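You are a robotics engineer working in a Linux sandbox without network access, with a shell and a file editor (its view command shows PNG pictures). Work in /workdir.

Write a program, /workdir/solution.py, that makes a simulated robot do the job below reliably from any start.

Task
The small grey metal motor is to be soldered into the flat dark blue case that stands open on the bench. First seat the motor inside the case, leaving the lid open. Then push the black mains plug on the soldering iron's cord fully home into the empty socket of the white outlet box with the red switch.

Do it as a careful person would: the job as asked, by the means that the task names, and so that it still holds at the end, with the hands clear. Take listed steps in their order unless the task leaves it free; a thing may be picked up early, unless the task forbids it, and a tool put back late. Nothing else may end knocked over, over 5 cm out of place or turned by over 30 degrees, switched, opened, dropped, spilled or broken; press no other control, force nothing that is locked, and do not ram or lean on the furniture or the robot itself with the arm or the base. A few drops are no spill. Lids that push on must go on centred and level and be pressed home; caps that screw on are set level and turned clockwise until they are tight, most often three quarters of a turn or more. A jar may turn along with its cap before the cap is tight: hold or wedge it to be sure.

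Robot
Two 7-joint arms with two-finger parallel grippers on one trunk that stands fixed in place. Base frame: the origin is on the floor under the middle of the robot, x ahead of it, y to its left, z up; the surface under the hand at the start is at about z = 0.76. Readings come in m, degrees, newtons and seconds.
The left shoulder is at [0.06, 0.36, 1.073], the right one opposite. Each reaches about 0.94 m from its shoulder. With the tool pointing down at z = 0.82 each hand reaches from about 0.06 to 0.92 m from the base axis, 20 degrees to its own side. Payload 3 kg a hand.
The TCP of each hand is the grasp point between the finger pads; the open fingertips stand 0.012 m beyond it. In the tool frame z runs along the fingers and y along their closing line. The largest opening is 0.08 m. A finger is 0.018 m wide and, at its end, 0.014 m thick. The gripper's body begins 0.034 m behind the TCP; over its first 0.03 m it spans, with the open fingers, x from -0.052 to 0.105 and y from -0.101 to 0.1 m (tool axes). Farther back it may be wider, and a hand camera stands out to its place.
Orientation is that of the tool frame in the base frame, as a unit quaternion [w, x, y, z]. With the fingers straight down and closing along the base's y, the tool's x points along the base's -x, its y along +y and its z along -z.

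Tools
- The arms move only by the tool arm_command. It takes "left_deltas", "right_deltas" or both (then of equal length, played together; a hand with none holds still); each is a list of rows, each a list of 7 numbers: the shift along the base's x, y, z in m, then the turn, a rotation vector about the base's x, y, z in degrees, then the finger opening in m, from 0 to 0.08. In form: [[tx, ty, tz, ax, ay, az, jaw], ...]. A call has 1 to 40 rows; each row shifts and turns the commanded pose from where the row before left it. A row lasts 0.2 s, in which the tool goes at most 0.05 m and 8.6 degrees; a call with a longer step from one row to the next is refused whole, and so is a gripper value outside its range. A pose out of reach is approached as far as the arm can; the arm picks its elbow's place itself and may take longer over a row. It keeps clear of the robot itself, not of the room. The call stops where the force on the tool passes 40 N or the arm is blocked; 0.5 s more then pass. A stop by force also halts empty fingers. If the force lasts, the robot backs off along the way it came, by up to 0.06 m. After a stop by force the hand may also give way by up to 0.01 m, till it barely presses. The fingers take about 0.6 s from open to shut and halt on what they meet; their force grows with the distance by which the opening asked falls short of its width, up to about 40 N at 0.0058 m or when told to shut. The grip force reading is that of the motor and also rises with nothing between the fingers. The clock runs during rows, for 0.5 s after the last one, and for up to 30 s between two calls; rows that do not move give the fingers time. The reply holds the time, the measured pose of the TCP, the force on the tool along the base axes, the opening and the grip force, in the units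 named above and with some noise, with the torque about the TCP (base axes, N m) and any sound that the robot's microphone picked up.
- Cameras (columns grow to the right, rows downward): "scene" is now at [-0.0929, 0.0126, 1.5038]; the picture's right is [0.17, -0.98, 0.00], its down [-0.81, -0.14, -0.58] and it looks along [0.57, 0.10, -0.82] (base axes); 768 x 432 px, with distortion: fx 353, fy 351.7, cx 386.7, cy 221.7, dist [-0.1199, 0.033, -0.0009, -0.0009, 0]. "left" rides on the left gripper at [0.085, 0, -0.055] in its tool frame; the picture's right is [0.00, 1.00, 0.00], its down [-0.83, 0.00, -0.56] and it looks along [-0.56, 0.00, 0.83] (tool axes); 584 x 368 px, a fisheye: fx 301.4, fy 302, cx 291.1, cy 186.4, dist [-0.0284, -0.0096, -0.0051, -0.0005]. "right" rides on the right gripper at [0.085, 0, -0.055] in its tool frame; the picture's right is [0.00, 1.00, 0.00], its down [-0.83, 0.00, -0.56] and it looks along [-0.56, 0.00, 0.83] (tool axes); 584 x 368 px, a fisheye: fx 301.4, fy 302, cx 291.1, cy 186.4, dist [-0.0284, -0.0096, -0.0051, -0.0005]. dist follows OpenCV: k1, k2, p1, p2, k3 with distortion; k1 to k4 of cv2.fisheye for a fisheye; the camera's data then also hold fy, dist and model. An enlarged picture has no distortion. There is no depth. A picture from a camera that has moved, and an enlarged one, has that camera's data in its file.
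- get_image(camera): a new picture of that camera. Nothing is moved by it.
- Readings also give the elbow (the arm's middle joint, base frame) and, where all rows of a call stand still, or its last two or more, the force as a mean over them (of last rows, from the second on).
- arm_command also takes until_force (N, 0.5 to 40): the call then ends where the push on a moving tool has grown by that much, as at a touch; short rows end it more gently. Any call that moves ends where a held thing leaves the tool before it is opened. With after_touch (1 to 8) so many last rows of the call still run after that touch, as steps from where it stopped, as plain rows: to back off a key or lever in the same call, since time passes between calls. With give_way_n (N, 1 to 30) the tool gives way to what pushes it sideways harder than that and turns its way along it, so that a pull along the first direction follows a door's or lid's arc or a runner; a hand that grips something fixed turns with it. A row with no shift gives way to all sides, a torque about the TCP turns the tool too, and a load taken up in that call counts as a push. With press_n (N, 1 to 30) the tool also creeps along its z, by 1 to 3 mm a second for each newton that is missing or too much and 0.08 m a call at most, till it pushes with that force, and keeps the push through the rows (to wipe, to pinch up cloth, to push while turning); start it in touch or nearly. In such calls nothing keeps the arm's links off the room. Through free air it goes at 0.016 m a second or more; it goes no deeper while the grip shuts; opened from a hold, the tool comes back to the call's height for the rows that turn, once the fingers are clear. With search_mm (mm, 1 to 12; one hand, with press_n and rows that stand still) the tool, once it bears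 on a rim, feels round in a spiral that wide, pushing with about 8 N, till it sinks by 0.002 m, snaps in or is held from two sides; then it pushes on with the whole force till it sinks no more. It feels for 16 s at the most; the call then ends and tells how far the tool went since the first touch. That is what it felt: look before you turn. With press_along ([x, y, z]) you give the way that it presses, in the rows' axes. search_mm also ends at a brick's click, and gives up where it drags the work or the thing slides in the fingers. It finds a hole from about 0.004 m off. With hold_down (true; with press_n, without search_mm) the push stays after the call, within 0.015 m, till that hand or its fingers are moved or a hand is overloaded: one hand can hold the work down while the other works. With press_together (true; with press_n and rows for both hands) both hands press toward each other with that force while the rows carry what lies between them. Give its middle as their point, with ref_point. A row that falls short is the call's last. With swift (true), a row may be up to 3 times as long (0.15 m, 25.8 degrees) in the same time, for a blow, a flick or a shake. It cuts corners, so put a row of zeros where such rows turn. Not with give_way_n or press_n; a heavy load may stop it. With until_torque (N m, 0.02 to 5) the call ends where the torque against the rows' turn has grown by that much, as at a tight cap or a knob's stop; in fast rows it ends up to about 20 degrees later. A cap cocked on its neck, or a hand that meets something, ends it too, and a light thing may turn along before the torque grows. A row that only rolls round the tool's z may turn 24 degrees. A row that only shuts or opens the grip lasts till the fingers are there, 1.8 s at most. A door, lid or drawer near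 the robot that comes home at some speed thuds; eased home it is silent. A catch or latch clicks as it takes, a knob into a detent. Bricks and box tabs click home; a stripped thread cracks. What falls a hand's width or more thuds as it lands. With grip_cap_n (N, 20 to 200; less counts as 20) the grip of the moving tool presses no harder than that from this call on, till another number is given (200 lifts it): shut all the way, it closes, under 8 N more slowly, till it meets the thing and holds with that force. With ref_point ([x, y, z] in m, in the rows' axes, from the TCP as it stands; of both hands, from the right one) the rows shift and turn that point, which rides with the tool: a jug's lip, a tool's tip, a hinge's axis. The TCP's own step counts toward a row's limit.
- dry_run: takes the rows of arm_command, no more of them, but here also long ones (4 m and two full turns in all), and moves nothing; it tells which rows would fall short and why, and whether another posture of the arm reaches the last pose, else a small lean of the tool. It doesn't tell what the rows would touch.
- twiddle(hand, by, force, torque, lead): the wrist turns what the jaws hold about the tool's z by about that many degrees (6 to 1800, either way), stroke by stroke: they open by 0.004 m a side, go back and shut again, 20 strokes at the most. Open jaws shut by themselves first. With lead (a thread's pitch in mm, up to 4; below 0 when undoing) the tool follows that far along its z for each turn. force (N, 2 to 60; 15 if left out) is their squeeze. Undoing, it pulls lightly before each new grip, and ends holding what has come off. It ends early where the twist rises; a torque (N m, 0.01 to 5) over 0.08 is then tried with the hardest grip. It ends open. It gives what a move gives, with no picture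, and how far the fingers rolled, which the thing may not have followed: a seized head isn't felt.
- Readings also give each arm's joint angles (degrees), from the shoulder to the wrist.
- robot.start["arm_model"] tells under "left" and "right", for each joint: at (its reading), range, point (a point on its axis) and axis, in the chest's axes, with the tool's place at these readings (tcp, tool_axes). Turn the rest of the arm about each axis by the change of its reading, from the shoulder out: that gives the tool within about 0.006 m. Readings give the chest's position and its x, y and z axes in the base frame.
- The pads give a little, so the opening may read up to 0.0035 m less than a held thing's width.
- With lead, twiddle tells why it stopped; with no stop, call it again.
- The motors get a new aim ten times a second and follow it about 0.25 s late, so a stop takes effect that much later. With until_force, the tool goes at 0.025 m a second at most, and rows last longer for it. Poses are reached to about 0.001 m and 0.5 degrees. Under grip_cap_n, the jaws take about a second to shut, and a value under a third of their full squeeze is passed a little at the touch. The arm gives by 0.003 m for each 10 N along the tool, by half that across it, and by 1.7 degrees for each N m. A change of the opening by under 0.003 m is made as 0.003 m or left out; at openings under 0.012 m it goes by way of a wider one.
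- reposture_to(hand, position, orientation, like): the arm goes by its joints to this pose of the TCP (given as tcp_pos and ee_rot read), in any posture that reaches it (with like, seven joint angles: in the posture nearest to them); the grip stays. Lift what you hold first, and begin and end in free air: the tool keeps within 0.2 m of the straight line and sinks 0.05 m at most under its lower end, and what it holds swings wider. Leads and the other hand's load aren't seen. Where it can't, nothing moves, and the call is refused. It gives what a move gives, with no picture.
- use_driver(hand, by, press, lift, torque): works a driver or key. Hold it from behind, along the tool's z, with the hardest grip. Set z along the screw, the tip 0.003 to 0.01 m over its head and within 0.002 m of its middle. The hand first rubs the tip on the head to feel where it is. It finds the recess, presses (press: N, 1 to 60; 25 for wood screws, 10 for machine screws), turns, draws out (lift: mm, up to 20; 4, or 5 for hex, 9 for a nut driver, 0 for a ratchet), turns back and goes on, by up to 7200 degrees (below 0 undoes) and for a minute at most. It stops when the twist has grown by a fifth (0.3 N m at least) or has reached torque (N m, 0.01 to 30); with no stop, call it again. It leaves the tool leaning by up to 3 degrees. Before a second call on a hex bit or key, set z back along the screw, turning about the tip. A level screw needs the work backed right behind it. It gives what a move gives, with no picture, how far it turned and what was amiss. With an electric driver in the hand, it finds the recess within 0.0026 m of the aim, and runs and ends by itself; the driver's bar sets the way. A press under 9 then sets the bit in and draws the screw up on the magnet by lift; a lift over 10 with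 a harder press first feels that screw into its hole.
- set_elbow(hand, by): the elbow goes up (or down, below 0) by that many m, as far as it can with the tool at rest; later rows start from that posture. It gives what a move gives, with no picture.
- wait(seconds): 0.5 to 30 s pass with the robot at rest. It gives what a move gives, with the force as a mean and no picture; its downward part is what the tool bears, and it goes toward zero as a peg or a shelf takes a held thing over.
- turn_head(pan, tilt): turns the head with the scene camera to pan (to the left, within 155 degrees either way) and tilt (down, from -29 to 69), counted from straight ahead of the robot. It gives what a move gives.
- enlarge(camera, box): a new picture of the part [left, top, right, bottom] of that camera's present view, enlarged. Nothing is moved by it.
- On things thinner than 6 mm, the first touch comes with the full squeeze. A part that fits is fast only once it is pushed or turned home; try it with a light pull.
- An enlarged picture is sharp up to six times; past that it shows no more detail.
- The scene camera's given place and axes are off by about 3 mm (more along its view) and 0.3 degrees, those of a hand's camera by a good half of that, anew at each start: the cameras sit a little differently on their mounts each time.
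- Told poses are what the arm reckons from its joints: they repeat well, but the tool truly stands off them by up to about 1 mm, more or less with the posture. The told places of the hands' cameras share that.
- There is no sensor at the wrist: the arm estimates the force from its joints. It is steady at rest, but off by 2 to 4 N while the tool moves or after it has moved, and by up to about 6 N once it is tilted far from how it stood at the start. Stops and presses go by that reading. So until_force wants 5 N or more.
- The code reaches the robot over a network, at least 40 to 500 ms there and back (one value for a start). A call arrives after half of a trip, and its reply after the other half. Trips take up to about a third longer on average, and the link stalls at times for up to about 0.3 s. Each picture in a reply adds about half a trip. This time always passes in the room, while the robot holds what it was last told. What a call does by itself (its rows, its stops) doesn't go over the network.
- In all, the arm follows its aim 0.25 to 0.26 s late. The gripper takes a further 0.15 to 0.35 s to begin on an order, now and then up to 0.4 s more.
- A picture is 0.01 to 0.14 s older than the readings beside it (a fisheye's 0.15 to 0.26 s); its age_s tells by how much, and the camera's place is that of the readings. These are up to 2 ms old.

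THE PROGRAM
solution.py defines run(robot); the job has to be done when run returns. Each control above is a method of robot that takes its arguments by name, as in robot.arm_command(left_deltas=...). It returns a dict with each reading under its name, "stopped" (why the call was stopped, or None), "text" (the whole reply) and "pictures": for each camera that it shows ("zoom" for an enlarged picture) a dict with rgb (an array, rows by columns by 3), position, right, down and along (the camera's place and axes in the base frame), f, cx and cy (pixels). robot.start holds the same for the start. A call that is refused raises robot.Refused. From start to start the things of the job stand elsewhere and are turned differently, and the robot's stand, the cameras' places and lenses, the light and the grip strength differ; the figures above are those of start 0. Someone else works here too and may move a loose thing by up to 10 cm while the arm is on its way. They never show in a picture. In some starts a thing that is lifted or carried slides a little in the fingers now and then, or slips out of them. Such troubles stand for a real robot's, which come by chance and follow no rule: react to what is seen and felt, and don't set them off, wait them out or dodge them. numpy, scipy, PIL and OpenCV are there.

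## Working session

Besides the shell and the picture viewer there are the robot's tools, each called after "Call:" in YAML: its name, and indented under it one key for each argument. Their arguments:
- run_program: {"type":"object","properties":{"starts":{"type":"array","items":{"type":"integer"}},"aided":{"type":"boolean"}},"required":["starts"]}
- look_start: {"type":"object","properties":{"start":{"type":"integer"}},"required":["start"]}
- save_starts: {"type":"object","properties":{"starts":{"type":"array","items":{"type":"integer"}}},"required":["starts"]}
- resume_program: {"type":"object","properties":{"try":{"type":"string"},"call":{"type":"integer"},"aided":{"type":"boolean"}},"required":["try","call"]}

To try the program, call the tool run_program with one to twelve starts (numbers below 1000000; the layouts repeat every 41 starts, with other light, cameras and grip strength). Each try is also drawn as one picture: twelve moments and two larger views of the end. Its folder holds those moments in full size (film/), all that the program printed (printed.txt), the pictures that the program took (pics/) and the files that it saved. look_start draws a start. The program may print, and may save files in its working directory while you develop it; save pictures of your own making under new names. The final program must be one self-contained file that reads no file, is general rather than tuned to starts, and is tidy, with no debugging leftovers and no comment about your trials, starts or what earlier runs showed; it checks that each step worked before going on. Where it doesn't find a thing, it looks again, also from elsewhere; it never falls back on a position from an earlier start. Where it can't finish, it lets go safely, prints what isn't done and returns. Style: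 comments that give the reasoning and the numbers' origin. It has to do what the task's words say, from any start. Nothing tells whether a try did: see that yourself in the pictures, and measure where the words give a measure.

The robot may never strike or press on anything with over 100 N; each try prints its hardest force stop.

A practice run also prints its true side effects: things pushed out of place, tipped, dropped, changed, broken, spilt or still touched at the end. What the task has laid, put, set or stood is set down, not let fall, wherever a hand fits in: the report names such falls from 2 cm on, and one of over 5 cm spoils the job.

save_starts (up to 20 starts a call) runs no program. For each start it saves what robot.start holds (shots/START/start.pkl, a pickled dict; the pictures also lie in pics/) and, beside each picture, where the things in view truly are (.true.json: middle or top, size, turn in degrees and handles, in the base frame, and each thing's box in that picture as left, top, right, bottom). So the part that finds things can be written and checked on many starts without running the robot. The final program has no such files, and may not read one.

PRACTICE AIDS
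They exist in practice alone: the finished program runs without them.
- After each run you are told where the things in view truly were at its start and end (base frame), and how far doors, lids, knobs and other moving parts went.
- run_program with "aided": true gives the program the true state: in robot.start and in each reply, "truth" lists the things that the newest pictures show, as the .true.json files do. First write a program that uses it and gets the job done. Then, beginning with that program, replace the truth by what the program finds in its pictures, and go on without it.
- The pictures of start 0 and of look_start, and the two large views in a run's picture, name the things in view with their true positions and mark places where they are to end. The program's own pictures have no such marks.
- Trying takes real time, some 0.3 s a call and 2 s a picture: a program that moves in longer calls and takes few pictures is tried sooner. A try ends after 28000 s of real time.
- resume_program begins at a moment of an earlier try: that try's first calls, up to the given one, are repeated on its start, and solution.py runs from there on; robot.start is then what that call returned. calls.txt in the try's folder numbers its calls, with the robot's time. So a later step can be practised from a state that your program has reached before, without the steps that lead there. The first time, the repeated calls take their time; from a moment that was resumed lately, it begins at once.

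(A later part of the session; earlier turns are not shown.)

```bash
cd /workdir && cat src/f_steps.py
```

```text
# ----------------------------------------------------------------- the job

class Job:
    """The steps of the job, and the rounds of looking and doing that lead through them."""

    def __init__(self, robot):
        self.rig = Rig(robot)
        self.seen = Scene(self.rig)
        self.failed_grasps = []
        self.middle = 0.0       # the y about which the work lies
        self.carried = None     # the thing that a hand holds in the air
        self.case_home = None   # where the case stood before the plug's turn came
        self.layings_left = 3   # after these, a motor on its end is seated as it stands
        self.rakings_left = 4   # after these, one that fell into the case is left where it lies
        self.motor_laid = self.plug_pushed = False

    # ---- getting about

    def transit(self, hand, goal):
        """A route over everything on the bench. The hand turns with the fingers
        straight down, where it reaches equally far at every heading."""
        model, start = self.rig.models[hand], self.rig.pose(hand)
        if apart(goal, start) < 0.08 and start[2] > HOVER - 0.01:
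            return list(np.linspace(start, goal, 5))
        over = [model.drawn_in(upright(raised(end, HOVER + 0.03))) for end in (start, goal)]
        return [start, raised(start, HOVER), *over, goal]

    def go(self, hand, goal):
        """Take the empty hand to a pose in free air; by its joints if a straight
        way is out of the wrist's range."""
        if apart(self.rig.pose(hand), goal) < 0.01:
            return
        self.rig.jaw[hand] = 0.08
        route = self.transit(hand, goal)
        if self.rig.can_follow(hand, route[1:]):
            self.rig.move(hand, route[1:] + [goal], speed=0.24)
        else:
            self.rig.move(hand, [self.rig.models[hand].drawn_in(raised(route[0], HOVER + 0.1))])
            self.rig.swing(hand, goal)

    def inner_first(self, hands):
        """The hand that is further across moves first, as it may block the other."""
        return sorted(hands, key=lambda hand: SIDE[hand] * (self.rig.pose(hand)[1] - self.middle))

    def rest(self, *hands):
        """Beside the shoulders: out of the other arm's way and of the head's view."""
        for hand in self.inner_first(hands):
            self.go(hand, np.array([0.36, 0.56 * SIDE[hand], 1.08, 115 * SIDE[hand], -20, 0]))

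    def survey(self):
        """Look at the bench from the head and from both sides; from 0.3 m up, the
        hands' cameras take in all of it. What isn't found is looked for again
        from further forward and from further back."""
        if self.seen.socket is None:
            self.rest(*SIDE)
            self.seen.find_socket()
        x, self.middle = self.seen.socket[:2]
        for back, aside in ((0.28, 0.21), (0.17, 0.17), (0.44, 0.24)):
            for hand in self.inner_first(SIDE):
                pose = np.array([x - back, self.middle + aside * SIDE[hand], 1.05, 90 * SIDE[hand], 0, 0])
                self.go(hand, self.rig.models[hand].drawn_in(pose))
            missing = self.seen.survey(plug_wanted=self.motor_laid)
            if not missing:
                return
        self.seen.doubted = []
        raise Setback(f"the {missing} isn't to be seen")

    def withdraw(self, hand):
        """Let go, opening only by 6 mm a side, and leave the bench."""
        rig = self.rig
        rig.unload(hand)
        if rig.jaw[hand] == 0:
            rig.grip(hand, rig.gap(hand) + 0.013)
            if self.carried:
                self.seen.released(self.carried, rig.pose(hand))
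            self.carried = None
        pose, model = rig.pose(hand), rig.models[hand]
        if pose[2] < CARRY - 0.005:
            _, free, out = way_out(pose, hand_boxes(rig.jaw[hand]), self.seen.obstacles(), self.seen.case)
            if model.overreach(shifted(pose, out)) > 0:
                free, out = UP * 0.03, UP * 0.09
            free, out = shifted(pose, free), shifted(pose, out)
            rig.move(hand, [free, out, model.drawn_in(raised(out, HOVER))], speed=0.08)

    def free_spots(self, hand, pitch, boxes, obstacles):
        """Other places on the bench as hand poses, with their cost. The hand needs
        room there, and the thing room to be taken again from any side. Near ones with
        little turn are best, towards where it first lay: a cord that is drawn out drags the
        case along. A bent one topples the plug, so a toppled plug is turned in line with it.
        One that is wound round the case would shut the lid if it were wound further."""
        seen, pose, steps = self.seen, self.rig.pose(hand), np.arange(-0.21, 0.22, 0.03)
        root = seen.along_cord() if self.carried == "plug" and seen.plug_toppled() else None
        wound = self.carried == "plug" and seen.cord_bearing(pose) < -135
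        for dx, dy, turned in itertools.product(steps, steps, range(-90, 91, 30)):
            spot = np.r_[pose[:2] + [dx, dy], BENCH + 0.01, pose[3] + turned, pitch, 0]
            on_bench = 0.35 < spot[0] < seen.socket[0] - 0.1 and abs(spot[1]) < 0.35
            if on_bench and spacing(spot, pose) > 0.04 and self.rig.models[hand].overreach(spot) < -0.02:
                room = min(CLEAR, *(hand_room(raised(spot, BENCH + z), boxes, obstacles) for z in (0.03, 0.06, 0.1)))
                around = min(0.125, np.linalg.norm(obstacles[:, :2] - spot[:2], axis=1).min())
                way = 7 * spacing(spot, pose) + 3 * spacing(spot, seen.first_seen[self.carried])
                way -= wound * wrap(bearing(spot[:2] - seen.case[:2]) - bearing(pose[:2] - seen.case[:2])) / 70
                bend = turned / 2
                if root is not None:
                    bend = wrap(bearing(thing_axes(seen.plug)[:, 0]) + turned - bearing(spot[:2] - root))
                yield way + abs(bend) / 30 - 200 * room - 20 * around, spot

    def set_down(self, hand, pitch):
        """Lower what the hand holds onto a free spot; failing that, straight down."""
        rig, pose, model = self.rig, self.rig.pose(hand), self.rig.models[hand]
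        boxes = np.r_[hand_boxes(0.05), LOADS[self.carried]]
        obstacles = self.seen.obstacles("clutter", *(("plug", "cord") if self.carried == "motor" else ("motor",)))
        spots = list(self.free_spots(hand, pitch, boxes, obstacles))
        for least in (CLOSE, OUT_OF_REACH):
            plans = []
            for cost, spot in spots:
                over = [model.drawn_in(raised(end, CARRY)) for end in (pose, upright((pose + spot) / 2), spot)]
                legs = [Leg([pose, shifted(pose, UP * 0.02), over[0]], boxes, OUT_OF_REACH),
                        Leg([*over, raised(spot, BENCH + 0.06)], boxes, least),
                        Leg([raised(spot, BENCH + 0.06), raised(spot, BENCH + 0.02)], boxes, OUT_OF_REACH)]
                plans.append(Plan(cost, hand, 0.0, legs, None))
            if plan := self.choose(plans, obstacles):
                rig.move(hand, [pose for leg in plan.legs[:2] for pose in leg.route[1:]], speed=0.1)
                break
        rig.move(hand, [shifted(rig.pose(hand), UP * (BENCH + 0.01 - rig.pose(hand)[2]))], speed=0.02, touch=6)
        self.withdraw(hand)

    def let_go(self):
        """Leave nothing in the hands, and the hands in free air."""
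        for hand in SIDE:
            if self.rig.jaw[hand] == 0:
                self.rig.nudge(hand, np.zeros(6))       # fingers that lost hold shut meanwhile
                if self.carried and self.rig.gap(hand) > 0.012:
                    self.rig.unload(hand)
                    self.set_down(hand, self.rig.pose(hand)[4])
        for hand in SIDE:
            self.withdraw(hand)

    # ---- choosing a grasp

    def choose(self, plans, obstacles):
        """The cheapest plan that the model and the robot can both follow. Plans are
        rehearsed in batches, until none of the rest promises to be much cheaper."""
        plans, passed = sorted(plans, key=lambda plan: plan.cost)[:1500], []
        while plans or passed:
            if passed and (not plans or passed[0].cost <= plans[0].cost + 0.15):
                plan = passed.pop(0)
                if self.rig.can_follow(plan.hand, [pose for leg in plan.legs for pose in leg.route[1:]]):
                    return plan
                continue
            batch = [plan for plan in plans if (plan.hand, len(plan.legs)) == (plans[0].hand, len(plans[0].legs))][:20]
            plans = [plan for plan in plans if not any(plan is taken for taken in batch)]
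            passed = sorted(passed + self.rehearse(batch, obstacles), key=lambda plan: plan.cost)
        return None

    def rehearse(self, batch, obstacles):
        """Those of one hand's plans that pass on the model, at their full cost."""
        hand = batch[0].hand
        joints = self.rig.joints(hand)
        for i in range(len(batch[0].legs)):
            legs = [plan.legs[i] for plan in batch]
            joints, rooms = try_routes(self.rig.models[hand], joints, [leg.route for leg in legs],
                                       [leg.boxes for leg in legs], obstacles)
            fits = rooms > legs[0].least
            batch = [plan._replace(cost=plan.cost + 0.3 * tightness(room - legs[0].least))
                     for plan, room, fit in zip(batch, rooms, fits) if fit]
            joints = joints[fits]
            if not batch:
                break
        return batch

    def pick_plans(self, hand, grasp, cost, openings, obstacles):
        """Plans up to the lift for one grasp: over to it, and down and up. A narrow
        opening, a long way and a grasp like one that failed all add to the cost."""
        for opening in openings:
            boxes = hand_boxes(opening)
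            if self.rig.models[hand].overreach(grasp) > 0 or hand_room(grasp, boxes, obstacles) < CLOSE:
                continue
            room, free, out = way_out(grasp, boxes, obstacles, self.seen.case)
            if room < CLOSE:
                continue
            extra = tightness(room) + 15 * (openings[0] - opening)
            extra += 0.5 * sum(np.abs(wrap(failed - grasp)[3:5]).max() < 8 for failed in self.failed_grasps) ** 2
            for wound in windings(grasp, hand):
                near, back = shifted(wound, free), shifted(wound, out)
                there = self.transit(hand, raised(back, HOVER))
                legs = [Leg(there, hand_boxes(0.08), CLEAR),
                        Leg([there[-1], back, near, wound, near, back], boxes, CLOSE)]
                yield Plan(cost + extra + 0.3 * min(apart(there[0], there[-1]), 0.4), hand, opening, legs, wound)

    def reach_for(self, thing, make_plan):
        """Go over the thing, plan anew from a close look, and put the open fingers round
        it; it may be moved until the last moment. Returns the plan with the rest of the way."""
        rig, looked_with = self.rig, None
        self.seen.doubted.append(getattr(self.seen, thing))     # until it is in the hand
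        self.rest(*SIDE)
        for _ in range(5):
            plan = make_plan()
            if plan is None:
                raise Setback(f"found no way to take the {thing}")
            hand, (hover, back, near) = plan.hand, plan.legs[1].route[:3]
            if hand == looked_with and apart(rig.pose(hand), hover) < 0.05:
                break
            self.rest(other(hand))
            rig.jaw[hand] = 0.08
            rig.move(hand, plan.legs[0].route[1:] + [hover], speed=0.24)
            self.seen.look_closely(hand, thing)
            looked_with = hand
        else:
            raise Setback(f"no way to take the {thing} holds up to a close look")
        rig.jaw[hand] = plan.opening
        rig.move(hand, [hover, hover, back, back], speed=0.12)
        rig.move(hand, [near, near], speed=0.08)
        self.failed_grasps.append(plan.grasp)       # until it is known to hold
        self.seen.confirm(hand, thing)
        if rig.move(hand, [plan.grasp], speed=0.025, touch=10) and (rig.pose(hand) - plan.grasp)[2] > 0.004:
            raise Setback(f"the fingers met something above the {thing}")
        return plan

    def fetch(self, thing, make_plan):
        """Take the thing and lift it. Returns the plan with the rest of the way."""
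        plan = self.reach_for(thing, make_plan)
        if not GAPS[thing][0] < self.rig.grip(plan.hand, 0.0, GRIPS[thing]) < GAPS[thing][1]:
            raise Setback(f"the fingers didn't close on the {thing} as they should")
        self.failed_grasps.pop()
        self.carried, self.seen.doubted = thing, []
        self.rig.move(plan.hand, plan.legs[1].route[-2:], speed=0.08)
        return plan

    # ---- the motor

    def motor_places(self, obstacles):
        """Hand poses that lay the motor down near the middle of the case, as
        (cost, pose, the two shifts out). The hand is far wider than the case, so
        its long side must run along the lid, and it leans away from it."""
        places, boxes = [], hand_boxes(0.036)
        for heading, pitch, x in itertools.product(ALONG_LID, PITCHES, (0.002, 0.008, 0.013)):
            spot = np.array([x, 0, CASE_FLOOR + pad_lift(pitch)]) + MOTOR_AHEAD * level(heading)
            pose = np.r_[on_case(self.seen.case, spot), self.seen.case[2] + heading, pitch, 0]
            if hand_room(pose, boxes, obstacles) > 0.004:
                room, free, out = way_out(pose, boxes, obstacles, self.seen.case)
                if room > 0.004:
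                    places.append((1.5 * tightness(room) + 15 * x + 0.1 * (heading % 180 != 0), pose, free, out))
        return places

    def motor_carries(self, plan, places):
        """The plan, carried on to each of the places: low over the bench, low at
        first, or over the lid all the way."""
        model, boxes, (there, down) = self.rig.models[plan.hand], hand_boxes(0.036), plan.legs
        for cost, place, free, out in places:
            # A motor that is let go askew drops at one end: 4 mm at 15 degrees.
            askew = abs(place[4] - plan.grasp[4])
            if askew > 16 or model.overreach(place) > 0:
                continue
            for wound in windings(shifted(place, UP * 0.012 * np.sin(np.radians(askew))), plan.hand):
                near, back = shifted(wound, free), shifted(wound, out)
                for extra, first, last in ((0, SKIM, SKIM), (0.15, SKIM, CARRY), (0.35, CARRY, CARRY)):
                    start, end = down.route[-2 if first == SKIM else -1], near if last == SKIM else back
                    lifted, above = raised(start, first), raised(end, last)
                    halfway = np.r_[(lifted + above)[:2] / 2, first, wound[3], above[4] / 2, 0]
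                    way = [start, lifted, model.drawn_in(upright(lifted)), model.drawn_in(halfway), above]
                    legs = [there, down._replace(route=[*down.route[:-1], start]),
                            Leg(way, np.r_[boxes, LOADS["motor"]], CLEAR),
                            Leg([above, end, near, wound, near, back], boxes, CLOSE)]
< truncated lines 264-526 >
...         rig.move(hand, [raised(way.arc[0], rig.pose(hand)[2])], speed=0.05)
            rig.settle(hand, way.arc[0])
            rig.move(hand, way.arc[1:], speed=0.008, touch=22)
            rig.move(hand, [shifted(rig.pose(hand), -0.008 * level(way.waiting[3]))], speed=0.04)
            rig.grip(hand, 0.0)
            rig.move(hand, [way.waiting, way.waiting], speed=0.05)
        raise Setback("the plug can't be brought to an angle that reaches the socket")

    def enter_socket(self, hand, held):
        """Lower the pins into the holes. What is least sure is the plug's tilt in
        the fingers, so further tries go forward and back, by the play of a pin in
        its hole. Returns the load that the arm reads in free air, or None if the
        pins sank less than the 3 mm that the arm may give on the plate."""
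        rig = self.rig
        for dx in (0, 0.0015, -0.0015, 0.003, -0.003):
            level_with = self.pose_for(held, (dx, 0, 0))
            rig.settle(hand, shifted(level_with, UP * 0.004))
            rest_load = rig.load(hand)
            rig.move(hand, [shifted(level_with, UP * -0.010)], speed=0.01, touch=12)
            self.note("enter", hand, dx, level_with[2] - rig.pose(hand)[2])
            if level_with[2] - rig.pose(hand)[2] > 0.003:
                return rest_load
            rig.move(hand, [shifted(rig.pose(hand), UP * 0.005)], speed=0.04)
        return None

    def push(self, hand, held, rest_load):
        """Press down with up to 33 N: the task names 25, and the robot stops at 40.
        The stretched arm gives about 1 mm a newton downward but is over ten
        times stiffer along its length; pressing swings it outward and pitches
        the hand, which would wedge the pins. So the hand turns with whatever
        twists the pins, and at the full force it also rocks a little."""
        rig = self.rig
        outward = unit((rig.pose(hand)[:3] - rig.models[hand].points[1]) * [1, 1, 0])
        rocking = [-1.0, -1.0, 2.0, 1.5, -1.5]
        for _ in range(25):
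            pose, (force, torque) = rig.pose(hand), rig.load(hand) - rest_load
            self.note("push", hand, force, torque)
            if not rocking or (rig.snapped and force[2] > 27):      # it snaps up to 1 mm short of home
                break
            pins = pose[:3] + tool_axes(pose) @ held.tips + UP * PIN_LENGTH / 2
            spin = np.clip(1.7 * (torque - np.cross(pins - tool_point(pose), force)), -1, 1) * [0.5, 1, 0]
            step = np.clip((33 - force[2]) / 3500, 0.0015, 0.005)
            if force[2] > 31:
                spin[1], step = -rocking.pop(0), 0.0
            shift = np.cross(np.radians(spin), pose[:3] - pins) - UP * step
            shift += outward * (np.clip(force @ outward, -15, 15) / 25000 - 0.1 * step)
            rig.nudge(hand, np.r_[shift, 0, -spin[1], spin[0]])
        rig.unload(hand)

    def press_home(self, hand, held, rest_load):
        """Push until the plug snaps in. One that jams is let go of: it then
        stands up in the holes by itself, and is taken anew."""
        rig, depth = self.rig, 0.0
        for _ in range(3):
            self.push(hand, held, rest_load)
            self.note("pushed", hand, rig.snapped)
            if rig.snapped:
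                return True
            rig.grip(hand, PLUG[1] + 0.006)
            before, depth = depth, self.seen.plug_depth(hand)
            held = self.best_hold(hand)
            rig.settle(hand, self.pose_for(held, (0, 0, -depth)))
            rig.grip(hand, 0.0)
            if depth < before + 0.001:
                break
        return depth > PIN_LENGTH - 0.0015

    def best_hold(self, hand):
        """The hold nearest to the plug's middle that reaches the socket."""
        for behind in (0.003, 0.008, 0.013):
            tips = np.array([behind, 0, -0.004]) + TIPS
            least = self.least_pitch(hand, held_as(tips, 0))
            if least is not None and least < 40:
                break
        return held_as(tips, max((least or 52) + 4, min(self.rig.pose(hand)[4], 45)))

    def plug_in(self):
        """Take the plug to the outlet, set it in the holes and press it home."""
        rig = self.rig
        self.plug_pushed = False
        if self.case_home is None:
            self.case_home = self.seen.case
        if self.case_in_the_way() and (plan := self.case_plan(list(self.plugging_hands()))):
            return self.shift_case(plan)
        plan = self.fetch("plug", self.plug_plan)
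        if plan.aside is not None:
            return self.set_down(plan.hand, plan.aside)
        hand, waiting = plan.hand, plan.legs[3].route[1]
        rig.move(hand, plan.legs[2].route[1:] + plan.legs[2].route[-1:], speed=0.15)
        self.seen.confirm(hand)
        self.failed_grasps.append(plan.grasp)       # should there be another try
        # The other hand looks on from as far ahead as it reaches, so as to see past the fingers.
        side = SIDE[other(hand)]
        onlooker = np.r_[waiting[0] + 0.12, waiting[1] + 0.26 * side, 0.99, 55 * side, 0, -30 * side]
        self.go(other(hand), rig.models[other(hand)].drawn_in(onlooker))
        for _ in range(3):
            rig.move(hand, [raised(waiting, rig.pose(hand)[2]), waiting, waiting], speed=0.06)
            held, way = self.straighten_plug(hand)
            rig.move(hand, [way.before, self.pose_for(held, (0, 0, 0.004))], speed=0.04)
            rig.snapped, waiting = False, way.waiting
            rest_load = self.enter_socket(hand, held)
            if rest_load is not None:
                self.carried = None
                self.seen.released("plug", self.seen.socket)
                self.plug_pushed = self.press_home(hand, held, rest_load)
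                if self.plug_pushed:
                    return self.withdraw(hand)
                # The cord may lie under the plug: out, and in again.
                self.carried = "plug"
                rig.move(hand, [shifted(rig.pose(hand), UP * 0.025)], speed=0.02)
        raise Setback("the plug didn't go home")

    # ---- the case and its lid

    def case_in_the_way(self):
        """Whether the lid bars every way of the plug to the socket. A plug that lies
        right beside the case is moved first, or it would be hemmed in."""
        seen = self.seen
        if self.socket_free(seen.case, self.plugging_hands()) or spacing(seen.plug, seen.case) < 0.13:
            return False
        self.rest(*SIDE)
        return (plan := self.plug_plan()) is None or plan.aside is not None

    def case_offset(self, case):
        """How far a case there is from its home, as a share of the 5 cm or
        30 degrees from which the task counts a thing out of place."""
        home = case if self.case_home is None else self.case_home
        return max(spacing(case, home) / 0.05, abs(wrap(case[2] - home[2])) / 30)

    def case_places(self, hands, around):
        """The three free places nearest to the case's home that let those hands by, if any are named."""
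        case, home, places = self.seen.case, self.case_home, []
        shifts = [(0, 0), *itertools.product((0.015, 0.03, 0.04), range(0, 360, 30))]
        for (far, way), turned in itertools.product(shifts, (0, -12, 12, -22, 22)):
            place = np.r_[home[:2] + far * level(way)[:2], case[2] + wrap(home[2] + turned - case[2]), case[3]]
            if off_case(place, around).min() > CLEAR:
                places.append(place)
        places.sort(key=self.case_offset)
        return list(itertools.islice((at for at in places if not hands or self.socket_free(at, hands, 0.008)), 3))

    def case_plan(self, hands):
        """To take the case by a side wall, with the hand's long side along the lid, and slide it."""
        case, obstacles, plans = self.seen.case, self.seen.obstacles("motor", "plug", "clutter"), []
        around = obstacles[off_case(case, obstacles) > 0.012]       # the lid leans out by 7 mm
        places = self.case_places(hands, around)
        for hand, side, heading, pitch in itertools.product(SIDE, (1, -1), (0, 180), PITCHES):
            spot = np.array([0.015, side * (CASE[1] - CASE_WALL) / 2, CASE_FLOOR + pad_lift(pitch)])
            grasp = np.r_[on_case(case, spot), case[2] + heading, pitch, 0]
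            picks = self.pick_plans(hand, grasp, 0.004 * abs(pitch), (0.022,), obstacles)
            for pick, place in itertools.product(picks, places):
                there, down = pick.legs
                slid = np.r_[on_case(place, spot), pick.grasp[3] + place[2] - case[2], pitch, 0]
                if hand_room(slid, down.boxes, around) > CLOSE:
                    legs = [there, down._replace(route=down.route[:4]),
                            Leg([pick.grasp, slid], down.boxes, OUT_OF_REACH)]
                    plans.append(pick._replace(cost=pick.cost + self.case_offset(place), legs=legs))
        return self.choose(plans, obstacles)

    def shift_case(self, plan):
        """Slide the case, slowly enough for the motor to stay put in it; it stops at anything in its way."""
        rig, seen, hand = self.rig, self.seen, plan.hand
        _, back, near, grasp = plan.legs[1].route
        rig.jaw[hand] = plan.opening
        rig.move(hand, plan.legs[0].route[1:], speed=0.2)
        rig.move(hand, [back, near, near], speed=0.08)
        seen.confirm(hand)
        if rig.move(hand, [grasp], speed=0.025, touch=8) and (rig.pose(hand) - grasp)[2] > 0.004:
            raise Setback("the fingers met something above the case's wall")
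        if rig.grip(hand, 0.0) > CASE_WALL + 0.003:
            raise Setback("the fingers closed on more than the case's wall")
        rig.move(hand, [plan.legs[2].route[-1]], speed=0.02, touch=12)
        pose, places = rig.pose(hand), np.array([np.r_[seen.case[:2], BENCH], seen.motor[:3]])
        middle, motor = pose[:3] + (places - grasp[:3]) @ turn("z", pose[3] - grasp[3]).T
        seen.case = np.r_[middle[:2], seen.case[2] + pose[3] - grasp[3], seen.case[3]]
        seen.released("motor", motor)
        self.withdraw(hand)

    def put_case_back(self):
        """The case is light enough for the cord to drag it along."""
        self.rest(*SIDE)
        plan = self.case_plan([])
        if plan is None:
            raise Setback("found no way to put the case back")
        self.shift_case(plan)

    def lid_route(self, heading, most_lean, y):
        """The poses in which the face of the shut fingers takes the lid's free edge round,
        at y along that edge, from before it to past it. The lower the lid, the more they
        point at its hinge, as far as the reach allows; upright ones lift it by friction.
        A lid that rests on the motor gapes by 14 mm, which lets their tips in by 7 mm only."""
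        case, route = self.seen.case, []
        way = -np.cos(np.radians(heading - case[2]))        # 1 with the hand's camera over the hinge
        first = case[3] - np.interp(case[3], (10, 60), (0, 6))      # 8 mm short of a lid that is up
        angles = [first, *np.linspace(first, LID_OPEN + 2, 7), LID_OPEN - 10]
        for angle, off in zip(angles, (0.018, 0.001, -0.002, -0.002, -0.002, -0.002, -0.001, 0, 0.04)):
            pose = np.r_[0, 0, 0, heading, max(way * np.clip(80 - angle, 0, most_lean), -30), 0]
            face, _, along = tool_axes(pose).T
            pose[:3] = on_lid(np.r_[case[:3], angle], np.array([CASE[0] / 2 + off, y, -CASE_WALL / 2]))
            route.append(shifted(pose, along * np.interp(angle, (10, 40), (-0.002, 0.003)) - way * face * 0.009))
        return route

    def open_lid(self):
        """The lid turns at the lightest touch, even the cord's. Shut fingers come in
        under its free edge and take it back along its arc; they may brush the rim."""
        rig, case, plans = self.rig, self.seen.case, []
        self.rest(*SIDE)
        for hand, aside, lean, y in itertools.product(SIDE, (180, 0), (50, 35, 20, 10), (0, 0.042, -0.042)):
            for pose in windings(np.r_[0, 0, 0, case[2] + aside, 0, 0], hand):
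                route = self.lid_route(pose[3], lean, y)
                there = self.transit(hand, raised(route[0], HOVER))
                legs = [Leg(there, hand_boxes(0), CLEAR), Leg([there[-1], *route], hand_boxes(0), -CLOSE)]
                cost = 0.3 * (aside == 0) - lean / 25 + 5 * abs(y) + apart(there[0], there[-1])
                plans.append(Plan(cost, hand, 0.0, legs, None))
        plan = self.choose(plans, self.seen.obstacles("plug", "clutter", lid=False))
        plan = plan or self.choose(plans, self.seen.obstacles("plug", lid=False))
        if plan is None:
            raise Setback("found no way to the lid")
        hand, (_, before, *arc, after) = plan.hand, plan.legs[1].route
        rig.jaw[hand] = 0.0
        rig.move(hand, plan.legs[0].route[1:] + [before, before], speed=0.15)
        rig.move(hand, arc, speed=0.02, touch=8)
        rig.move(hand, [shifted(rig.pose(hand), 0.01 * level(case[2])), after], speed=0.05)

    # ---- the whole

    def undone(self):
        """The steps that the last survey shows are left, with what is amiss."""
        seen = self.seen
        steps = [(seen.case[3] > LID_OPEN - 3, self.open_lid, "the lid isn't fully open"),
                 (self.motor_laid and seen.motor_in_case(), self.seat_motor, "the motor isn't seated in the case"),
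                 (self.plug_pushed and seen.plug_in_socket(), self.plug_in, "the plug isn't home in the socket"),
                 (self.case_offset(seen.case) < 0.88, self.put_case_back, "the case is out of its place")]
        return {step: what for done, step, what in steps if not done}

    def work(self):
        """Each round looks at the bench and takes the first step that is left. A plug
        that falls badly takes a few rounds to stand up again, hence its many tries.
        A lid that won't stay open doesn't hold up the rest; it gets another try once the cord has moved."""
        tries = {self.open_lid: 2, self.seat_motor: 12, self.plug_in: 16, self.put_case_back: 3}
        left, blind_rounds = {self.survey: "the motor isn't seated and the plug isn't in"}, 0
        while blind_rounds < 4:
            try:
                blind_rounds += 1
                self.let_go()
                self.survey()
                left, blind_rounds = self.undone(), 0
                steps = [step for step in left if tries[step] or step != self.open_lid]
                if not steps or not tries[steps[0]]:
                    break
                tries[self.open_lid] += steps[0] == self.plug_in and not tries[self.open_lid]
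                tries[steps[0]] -= 1
                steps[0]()
            except (Setback, ValueError) as setback:        # the latter: nothing to choose from
                print(f"Setback: {setback}")
        else:
            with contextlib.suppress(Setback):
                self.let_go()
        print("Not done, as last seen: " + "; ".join(left.values()) if left else "Done.")

    def note(self, *a):
        pass
```

```bash
cd /workdir && sed -n 262,530p src/f_steps.py
```

```text
                            Leg(way, np.r_[boxes, LOADS["motor"]], CLEAR),
                            Leg([above, end, near, wound, near, back], boxes, CLOSE)]
                    extra += 0.02 * askew + 0.001 * abs(wound[3] - start[3])
                    yield plan._replace(cost=plan.cost + cost + extra, legs=legs)

    def motor_plan(self):
        """Across the motor's body if there is room, else by its ends. The cord comes to
        no harm if brushed, and the clutter's shape is known only roughly, so they may
        be given up. If no grasp suits the case, the motor is first moved to a freer place."""
        motor = self.seen.motor
        if self.seen.in_case(motor) and (plan := self.centring_plan(CASE_FLOOR)):
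            return plan
        for soft in (("clutter", "plug", "cord"), ("clutter", "plug"), ("plug",)):
            obstacles, picks = self.seen.obstacles(*soft), []
            for hand, aside, pitch in itertools.product(SIDE, (0, 180, 90, 270), PITCHES):
                by_ends = aside % 180 != 0
                spot = motor[:3] + UP * (pad_lift(pitch) - MOTOR_RADIUS)
                spot += level(motor[3]) * MOTOR_SHAFT / 2 if by_ends else level(motor[3] + aside) * MOTOR_AHEAD
                cost = 0.3 + 0.9 * by_ends + 0.004 * abs(pitch) - 0.5 * SIDE[hand] * motor[1]
                picks += self.pick_plans(hand, np.r_[spot, motor[3] + aside, pitch, 0], cost,
                                         (0.046,) if by_ends else (0.04, 0.03), obstacles)
            places = self.motor_places(obstacles)
            plan = self.choose([plan for pick in picks for plan in self.motor_carries(pick, places)], obstacles)
            if plan:
                return plan
        return self.choose([pick._replace(aside=pick.grasp[4]) for pick in picks], obstacles)

    def laying_plan(self):
        """To lay down a motor that has landed on its end. Its body falls on its side from a tilt
        of 39 degrees on, so the hand pitches by 55 or more between taking it and letting it go."""
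        motor, swings = self.seen.motor, ((45, -25), (30, -25), (0, 55), (-10, 55), (-20, 55))
        for soft in (("clutter", "plug", "cord"), ("clutter", "plug"), ("plug",)):
            obstacles, plans = self.seen.obstacles(*soft), []
            for hand, heading, (pitch, release) in itertools.product(SIDE, range(0, 360, 30), swings):
                grasp = np.r_[motor[:3] + UP * (pad_lift(45) - MOTOR_BODY / 2), heading, pitch, 0]
                picks = self.pick_plans(hand, grasp, -0.01 * abs(release - pitch), (0.04, 0.03), obstacles)
                plans += [pick._replace(aside=release) for pick in picks]
            if plan := self.choose(plans, obstacles):
                return plan
        return None

    def centring_plan(self, height):
        """To bring a motor that has fallen into the case to its middle, the fingers reaching down
        to that height. The hand has to lie along the lid, so they go round the motor however it
        is turned; their 18 mm let them be 6 mm off its middle. The narrowest hold is the best."""
        motor, case, obstacles, plans = self.seen.motor, self.seen.case, self.seen.obstacles("plug"), []
        outline = np.concatenate(convex_parts("motor", motor[None]), 1)[0] - motor[:3]
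        to_middle = (on_case(case, np.array([0.004, 0, 0])) - motor[:3]) * [1, 1, 0]
        for hand, heading, pitch, off in itertools.product(SIDE, ALONG_LID, PITCHES, (0, 0.006, -0.006)):
            ahead, across, _ = turn("z", case[2] + heading).T
            width, edge = np.ptp(outline @ across), (outline @ across).min()
            spot = motor[:3] + across * (edge + width / 2) + ahead * off
            grasp = np.r_[spot[:2], BENCH + height + pad_lift(pitch), case[2] + heading, pitch, 0]
            cost = 50 * (width + abs(off)) + 0.004 * abs(pitch)
            for pick in self.pick_plans(hand, grasp, cost, (width + 0.012, width + 0.006), obstacles):
                there, down = pick.legs
                back, near, place = (shifted(pose, to_middle) for pose in down.route[1:4])
                legs = [there, down._replace(route=[*down.route[:-1], down.route[2]]),
                        down._replace(route=[down.route[2], near]),
                        down._replace(route=[near, near, near, place, near, back])]
                plans.append(pick._replace(legs=legs))
        return self.choose(plans, self.seen.obstacles("plug", "clutter")) or self.choose(plans, obstacles)

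    def rake_motor(self):
        """Next to a wall of the case there is no room for a finger. But the motor
        stands 8 mm proud of the rim, so open fingers push it away from there."""
        self.rakings_left -= 1
        if self.rakings_left < 0:
            self.motor_laid = True
            raise Setback("the motor fell into the case and can't be taken again, so it stays as it fell")
        plan = self.reach_for("motor", lambda: self.centring_plan(CASE[2]))
        self.rig.move(plan.hand, [plan.legs[3].route[3]], speed=0.02, touch=8)
        self.seen.released("motor", self.rig.pose(plan.hand))
        self.withdraw(plan.hand)

    def seat_motor(self):
        """Carry the motor to the case and lower it until it touches the floor.
        One that fell into the case is taken and set down as well."""
        rig, self.motor_laid = self.rig, False
        self.rest(*SIDE)
        if self.seen.in_case(self.seen.motor) and self.motor_plan() is None:
            return self.rake_motor()
        # If it couldn't be taken for the plug beside it, that is moved aside.
        if self.seen.plug_by_motor() and self.seen.doubts(self.seen.motor):
            plan = self.fetch("plug", lambda: self.plug_plan(plugging=False))
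        elif self.seen.motor_on_end() and self.layings_left:
            self.layings_left -= 1
            plan = self.fetch("motor", lambda: self.laying_plan() or self.motor_plan())
        else:
            plan = self.fetch("motor", self.motor_plan)
        if plan.aside is not None:
            return self.set_down(plan.hand, plan.aside)
        hand, (_, end, near, place, _, back) = plan.hand, plan.legs[3].route
        for route, speed in ((plan.legs[2].route[1:], 0.15), ([end, near], 0.08)):
            rig.move(hand, route + route[-1:], speed)
            self.seen.confirm(hand)
        # Aimed 2 mm into the floor, so that the motor is surely down. Resting
        # on the case's rim, it would stop 12 mm short.
        rig.move(hand, [shifted(place, UP * -0.002)], speed=0.02, touch=6)
        if rig.gap(hand) < 0.015 or (rig.pose(hand) - place)[2] > 0.01:
            raise Setback("the motor didn't come down on the case's floor")
        rig.grip(hand, rig.gap(hand) + 0.012)
        self.carried, self.motor_laid = None, True
        self.seen.released("motor", place)
        rig.move(hand, [near, back, raised(back, HOVER)], speed=0.08)

    # ---- the way of the plug

    def pose_for(self, held, tips, tilt=0.0):
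        """The hand pose that brings the pins' tips to a place at the outlet, the
        plug being tilted by so much (pins forward)."""
        pose = np.r_[0, 0, 0, self.seen.socket[3], held.pitch + tilt, 0]
        pose[:3] = self.seen.at_outlet(tips) - tool_axes(pose) @ held.tips
        return pose

    def least_pitch(self, hand, held, slack=0.0):
        """The least pitch at which the hand, swung about the pads, would reach
        the plug in the socket. Past 56 degrees the reach grows no more."""
        seated = self.pose_for(held, (0, 0, -PIN_LENGTH))
        pitches = [pitch for pitch in range(10, 57)
                   if self.rig.models[hand].overreach(np.r_[seated[:4], pitch, 0]) < slack]
        return min(pitches, default=None)

    def plugging_hands(self):
        """Each hand that reaches the socket, with the plug's middle from its pads (a hold
        on the rear half adds to the reach), its least pitch, and the arm's posture there."""
        for hand in SIDE:
            body = np.array([0.008, 0, -0.003])
            if (self.least_pitch(hand, held_as(body + TIPS, 0)) or 90) > 36:
                body = np.array([0.013, 0, -0.004])
            least = self.least_pitch(hand, held_as(body + TIPS, 0))
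            if least is not None:
                there = self.pose_for(held_as(body + TIPS, least), (-0.06, 0, 0.03))
                yield hand, body, least, self.rig.models[hand].posture(there)

    def socket_free(self, case, hands, room=0.0):
        """Whether a case there lets one of those hands by with a plug that was picked up steeply."""
        return any(self.outlet_way(hand, posture, held_as(body + TIPS, 10), least + 4, case, room)
                   for hand, body, least, posture in hands)

    def swing_arc(self, held, wanted, y):
        """The poses that swing the plug between the pads by pushing its pins
        against the plate's front edge: an arc about the tips, which stay 9 mm
        under the plate's top. It goes 25 degrees at most before the next look."""
        pitch = np.clip(held.pitch + 35, wanted - 14, wanted - 4)
        first = pitch - held.pitch
        last = max(first - 25, pitch - wanted) - 3      # pads and arm give by 3 degrees
        edge = np.array([-PLATE_HALF - PIN_RADIUS, y, -0.009])
        arc = [self.pose_for(swung(held, pitch - tilt), edge + [0.0005, 0, 0], tilt)
               for tilt in np.linspace(first, last, 4)]
        return [self.pose_for(held, edge - [0.005, 0, 0], first), *arc]

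    def outlet_way(self, hand, joints, held, wanted, case, least_room=0.0):
        """The poses at the outlet: waiting where the hand's camera looks down on
        the holes, swinging the plug to the wanted pitch, and coming in low over
        the plate, whose edge then holds the cord back. They are shifted aside or
        up if the case's lid is in the way; None if that doesn't give the least room."""
        ready, ways = swung(held, wanted), []
        for y, x, z, before in ((0, -0.068, 0.045, (-0.05, 0, 0.004)), (0.028, -0.068, 0.045, (-0.045, 0.025, 0.004)),
                                (-0.028, -0.068, 0.045, (-0.045, -0.025, 0.004)), (0, -0.06, 0.08, (-0.01, 0, 0.025))):
            waiting = np.r_[self.seen.at_outlet([x, y, z]), self.seen.socket[3], wanted, 0]
            arc, last = [waiting] * 5, waiting
            if held.pitch < wanted:
                arc, last = self.swing_arc(held, wanted, y), self.swing_arc(swung(held, wanted - 8), wanted, y)[0]
            inward = [self.pose_for(ready, tips) for tips in (before, (0, 0, 0.004), (0, 0, -0.011))]
            ways.append(OutletWay(waiting, arc, inward[0], [waiting, arc[0], last, waiting, *inward]))
        rooms = try_routes(self.rig.models[hand], joints, [way.route for way in ways],
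                           [hand_boxes(PLUG[1])] * len(ways), lid_skin(case))[1]
        return ways[np.argmax(np.minimum(rooms, 0.012))] if rooms.max() > least_room else None

    def plug_carries(self, plan, ending):
        """The plan, carried on to the socket. The plug goes round the case the
        way its cord came, so that the cord isn't drawn across the lid."""
        model, case, boxes = self.rig.models[plan.hand], self.seen.case, hand_boxes(PLUG[1])
        start, waiting = plan.legs[1].route[-1], ending.waiting
        ends = np.array([start[:2], waiting[:2]]) - case[:2]
        angles = np.linspace(self.seen.cord_bearing(start), bearing(ends[1]), 6)[1:5]
        radii = np.maximum(np.linspace(*np.linalg.norm(ends, axis=1), 6)[1:5], 0.2 if angles[0] > 170 else 0.12)
        round_case = case[:2] + level(angles[:, None])[:, :2] * radii[:, None]
        for extra in (0, 0.06):
            lifted = raised(start, CARRY + extra)
            way = [start, lifted, model.drawn_in(upright(lifted))]
            for spot, turned, leant in zip(round_case, (0.3, 0.7, 1, 1), (0, 0, 0.4, 0.8)):
                heading = start[3] + turned * (waiting[3] - start[3])
                way.append(model.drawn_in(np.r_[spot, lifted[2], heading, leant * waiting[4], 0]))
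            way.append(raised(waiting, lifted[2]))
            legs = [Leg(way, np.r_[boxes, LOADS["plug"]], CLEAR), Leg([way[-1], *ending.route], boxes, 0.001)]
            yield plan._replace(cost=plan.cost + 3 * extra + 0.001 * abs(start[3]), legs=plan.legs + legs)

    def plug_plan(self, plugging=True):
        """Straight to the socket, or, at a far higher cost, to a better place on the
        bench. The clutter's shape is known only roughly, so it may be given up."""
        for soft in (("motor", "clutter"), ("motor",)):
            obstacles = self.seen.obstacles(*soft)
            direct = self.plugging_plans(obstacles) if plugging else []
            if plan := self.choose([*direct, *self.righting_plans(obstacles)], obstacles):
                return plan
        return None

    def plugging_plans(self, obstacles):
        """The fingers close along the line of the pins. The hand comes from the cord's
        side: the cord then leaves the socket towards the robot and stays from under the plug."""
        plug, axes = self.seen.plug, thing_axes(self.seen.plug)
        if self.seen.plug_toppled():
            return
        for hand, body, least, posture in self.plugging_hands():
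            for pitch in (*range(-30, least - 4, 5), least + 2, least + 4, *range(least + 10, 62, 7)):
                swing = max(0, least - pitch)
                cost = 0.01 * least + (0.15 + (swing / 50) ** 2 if swing else 0.01 * abs(pitch - least - 4))
                grasp = pose_of(plug[:3] - axes @ body, axes @ pitched(pitch))
                # Past a swing of 55 degrees, the plate's edge would push along the pins.
                if swing > 55 or not -40 < grasp[4] < 60 or grasp[2] < BENCH + pad_lift(grasp[4]):
                    continue
                picks = list(self.pick_plans(hand, grasp, cost, (0.05, 0.043), obstacles))
                wanted = least + 4 if swing else pitch
                ending = picks and self.outlet_way(hand, posture, held_as(body + TIPS, pitch), wanted, self.seen.case)
                if ending:
                    for pick in picks:
                        yield from self.plug_carries(pick, ending)

    def righting_plans(self, obstacles):
        """Plans that only move a fallen or hemmed-in plug to a free place, and turn
        its pins downward by pitching the hand. One that lies on its side is taken
        by its front and back, above the cord. A palm that comes down on a cord that
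        stands up would roll the plug over."""
        plug, axes = self.seen.plug, thing_axes(self.seen.plug)
        on_side = abs(axes[2, 1]) > 0.6
        cord = plug[:3] + (box_skin(np.array([0.03, 0.008, 0.008])) + [-0.045, 0, 0]) @ axes.T
        for hand, aside, pitch in itertools.product(SIDE, (-90, 90), (*PITCHES, 58)):
            spot = plug[:3] + UP * (pad_lift(pitch) + 0.003 if on_side else 0.004)
            grasp = np.r_[spot, bearing(axes[:, 0 if on_side else 1]) + aside, pitch, 0]
            in_hand = tool_axes(grasp).T @ axes
            tilt, release = min((np.linalg.norm(pitched(at) @ in_hand[:, 2] - UP), at) for at in range(-30, 61, 5))
            cost = 3 + 4 * tilt + 0.01 * abs(pitch) + (hand_room(grasp, hand_boxes(0.056)[:6], cord) < 0)
            for plan in self.pick_plans(hand, grasp, cost, (0.056, 0.046), obstacles):
                yield plan._replace(aside=release)

    # ---- plugging in

    def look_at_holes(self, hand):
        """Place the holes; from a little to either side, if the cord hides them."""
        start = self.rig.pose(hand)
        for aside in (0.02, -0.02, 0):
            if self.seen.place_socket(hand):
                break
            self.rig.move(hand, [shifted(start, [0, aside, 0.005])] * 2, speed=0.05)

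    def straighten_plug(self, hand):
        """Swing the plug until the socket is in reach; returns how it is held and
        the way on. In the lightest grip it turns at about 7 N on the pins."""
        rig = self.rig
        self.look_at_holes(hand)
        for _ in range(7):
            held = self.seen.held_plug(hand)
            least = self.least_pitch(hand, held, 0.0012)
            if least is None:
                break
            wanted = held.pitch if held.pitch >= least else least + 5
            way = self.outlet_way(hand, rig.joints(hand), held, wanted, self.seen.case, BRUSHING)
            if way is None:
                break
            if held.pitch >= least:
                return held, way
            rig.grip(hand, 0.0, 20)
            rig.move(hand, [raised(way.arc[0], rig.pose(hand)[2])], speed=0.05)
            rig.settle(hand, way.arc[0])
            rig.move(hand, way.arc[1:], speed=0.008, touch=22)
            rig.move(hand, [shifted(rig.pose(hand), -0.008 * level(way.waiting[3]))], speed=0.04)
            rig.grip(hand, 0.0)
```

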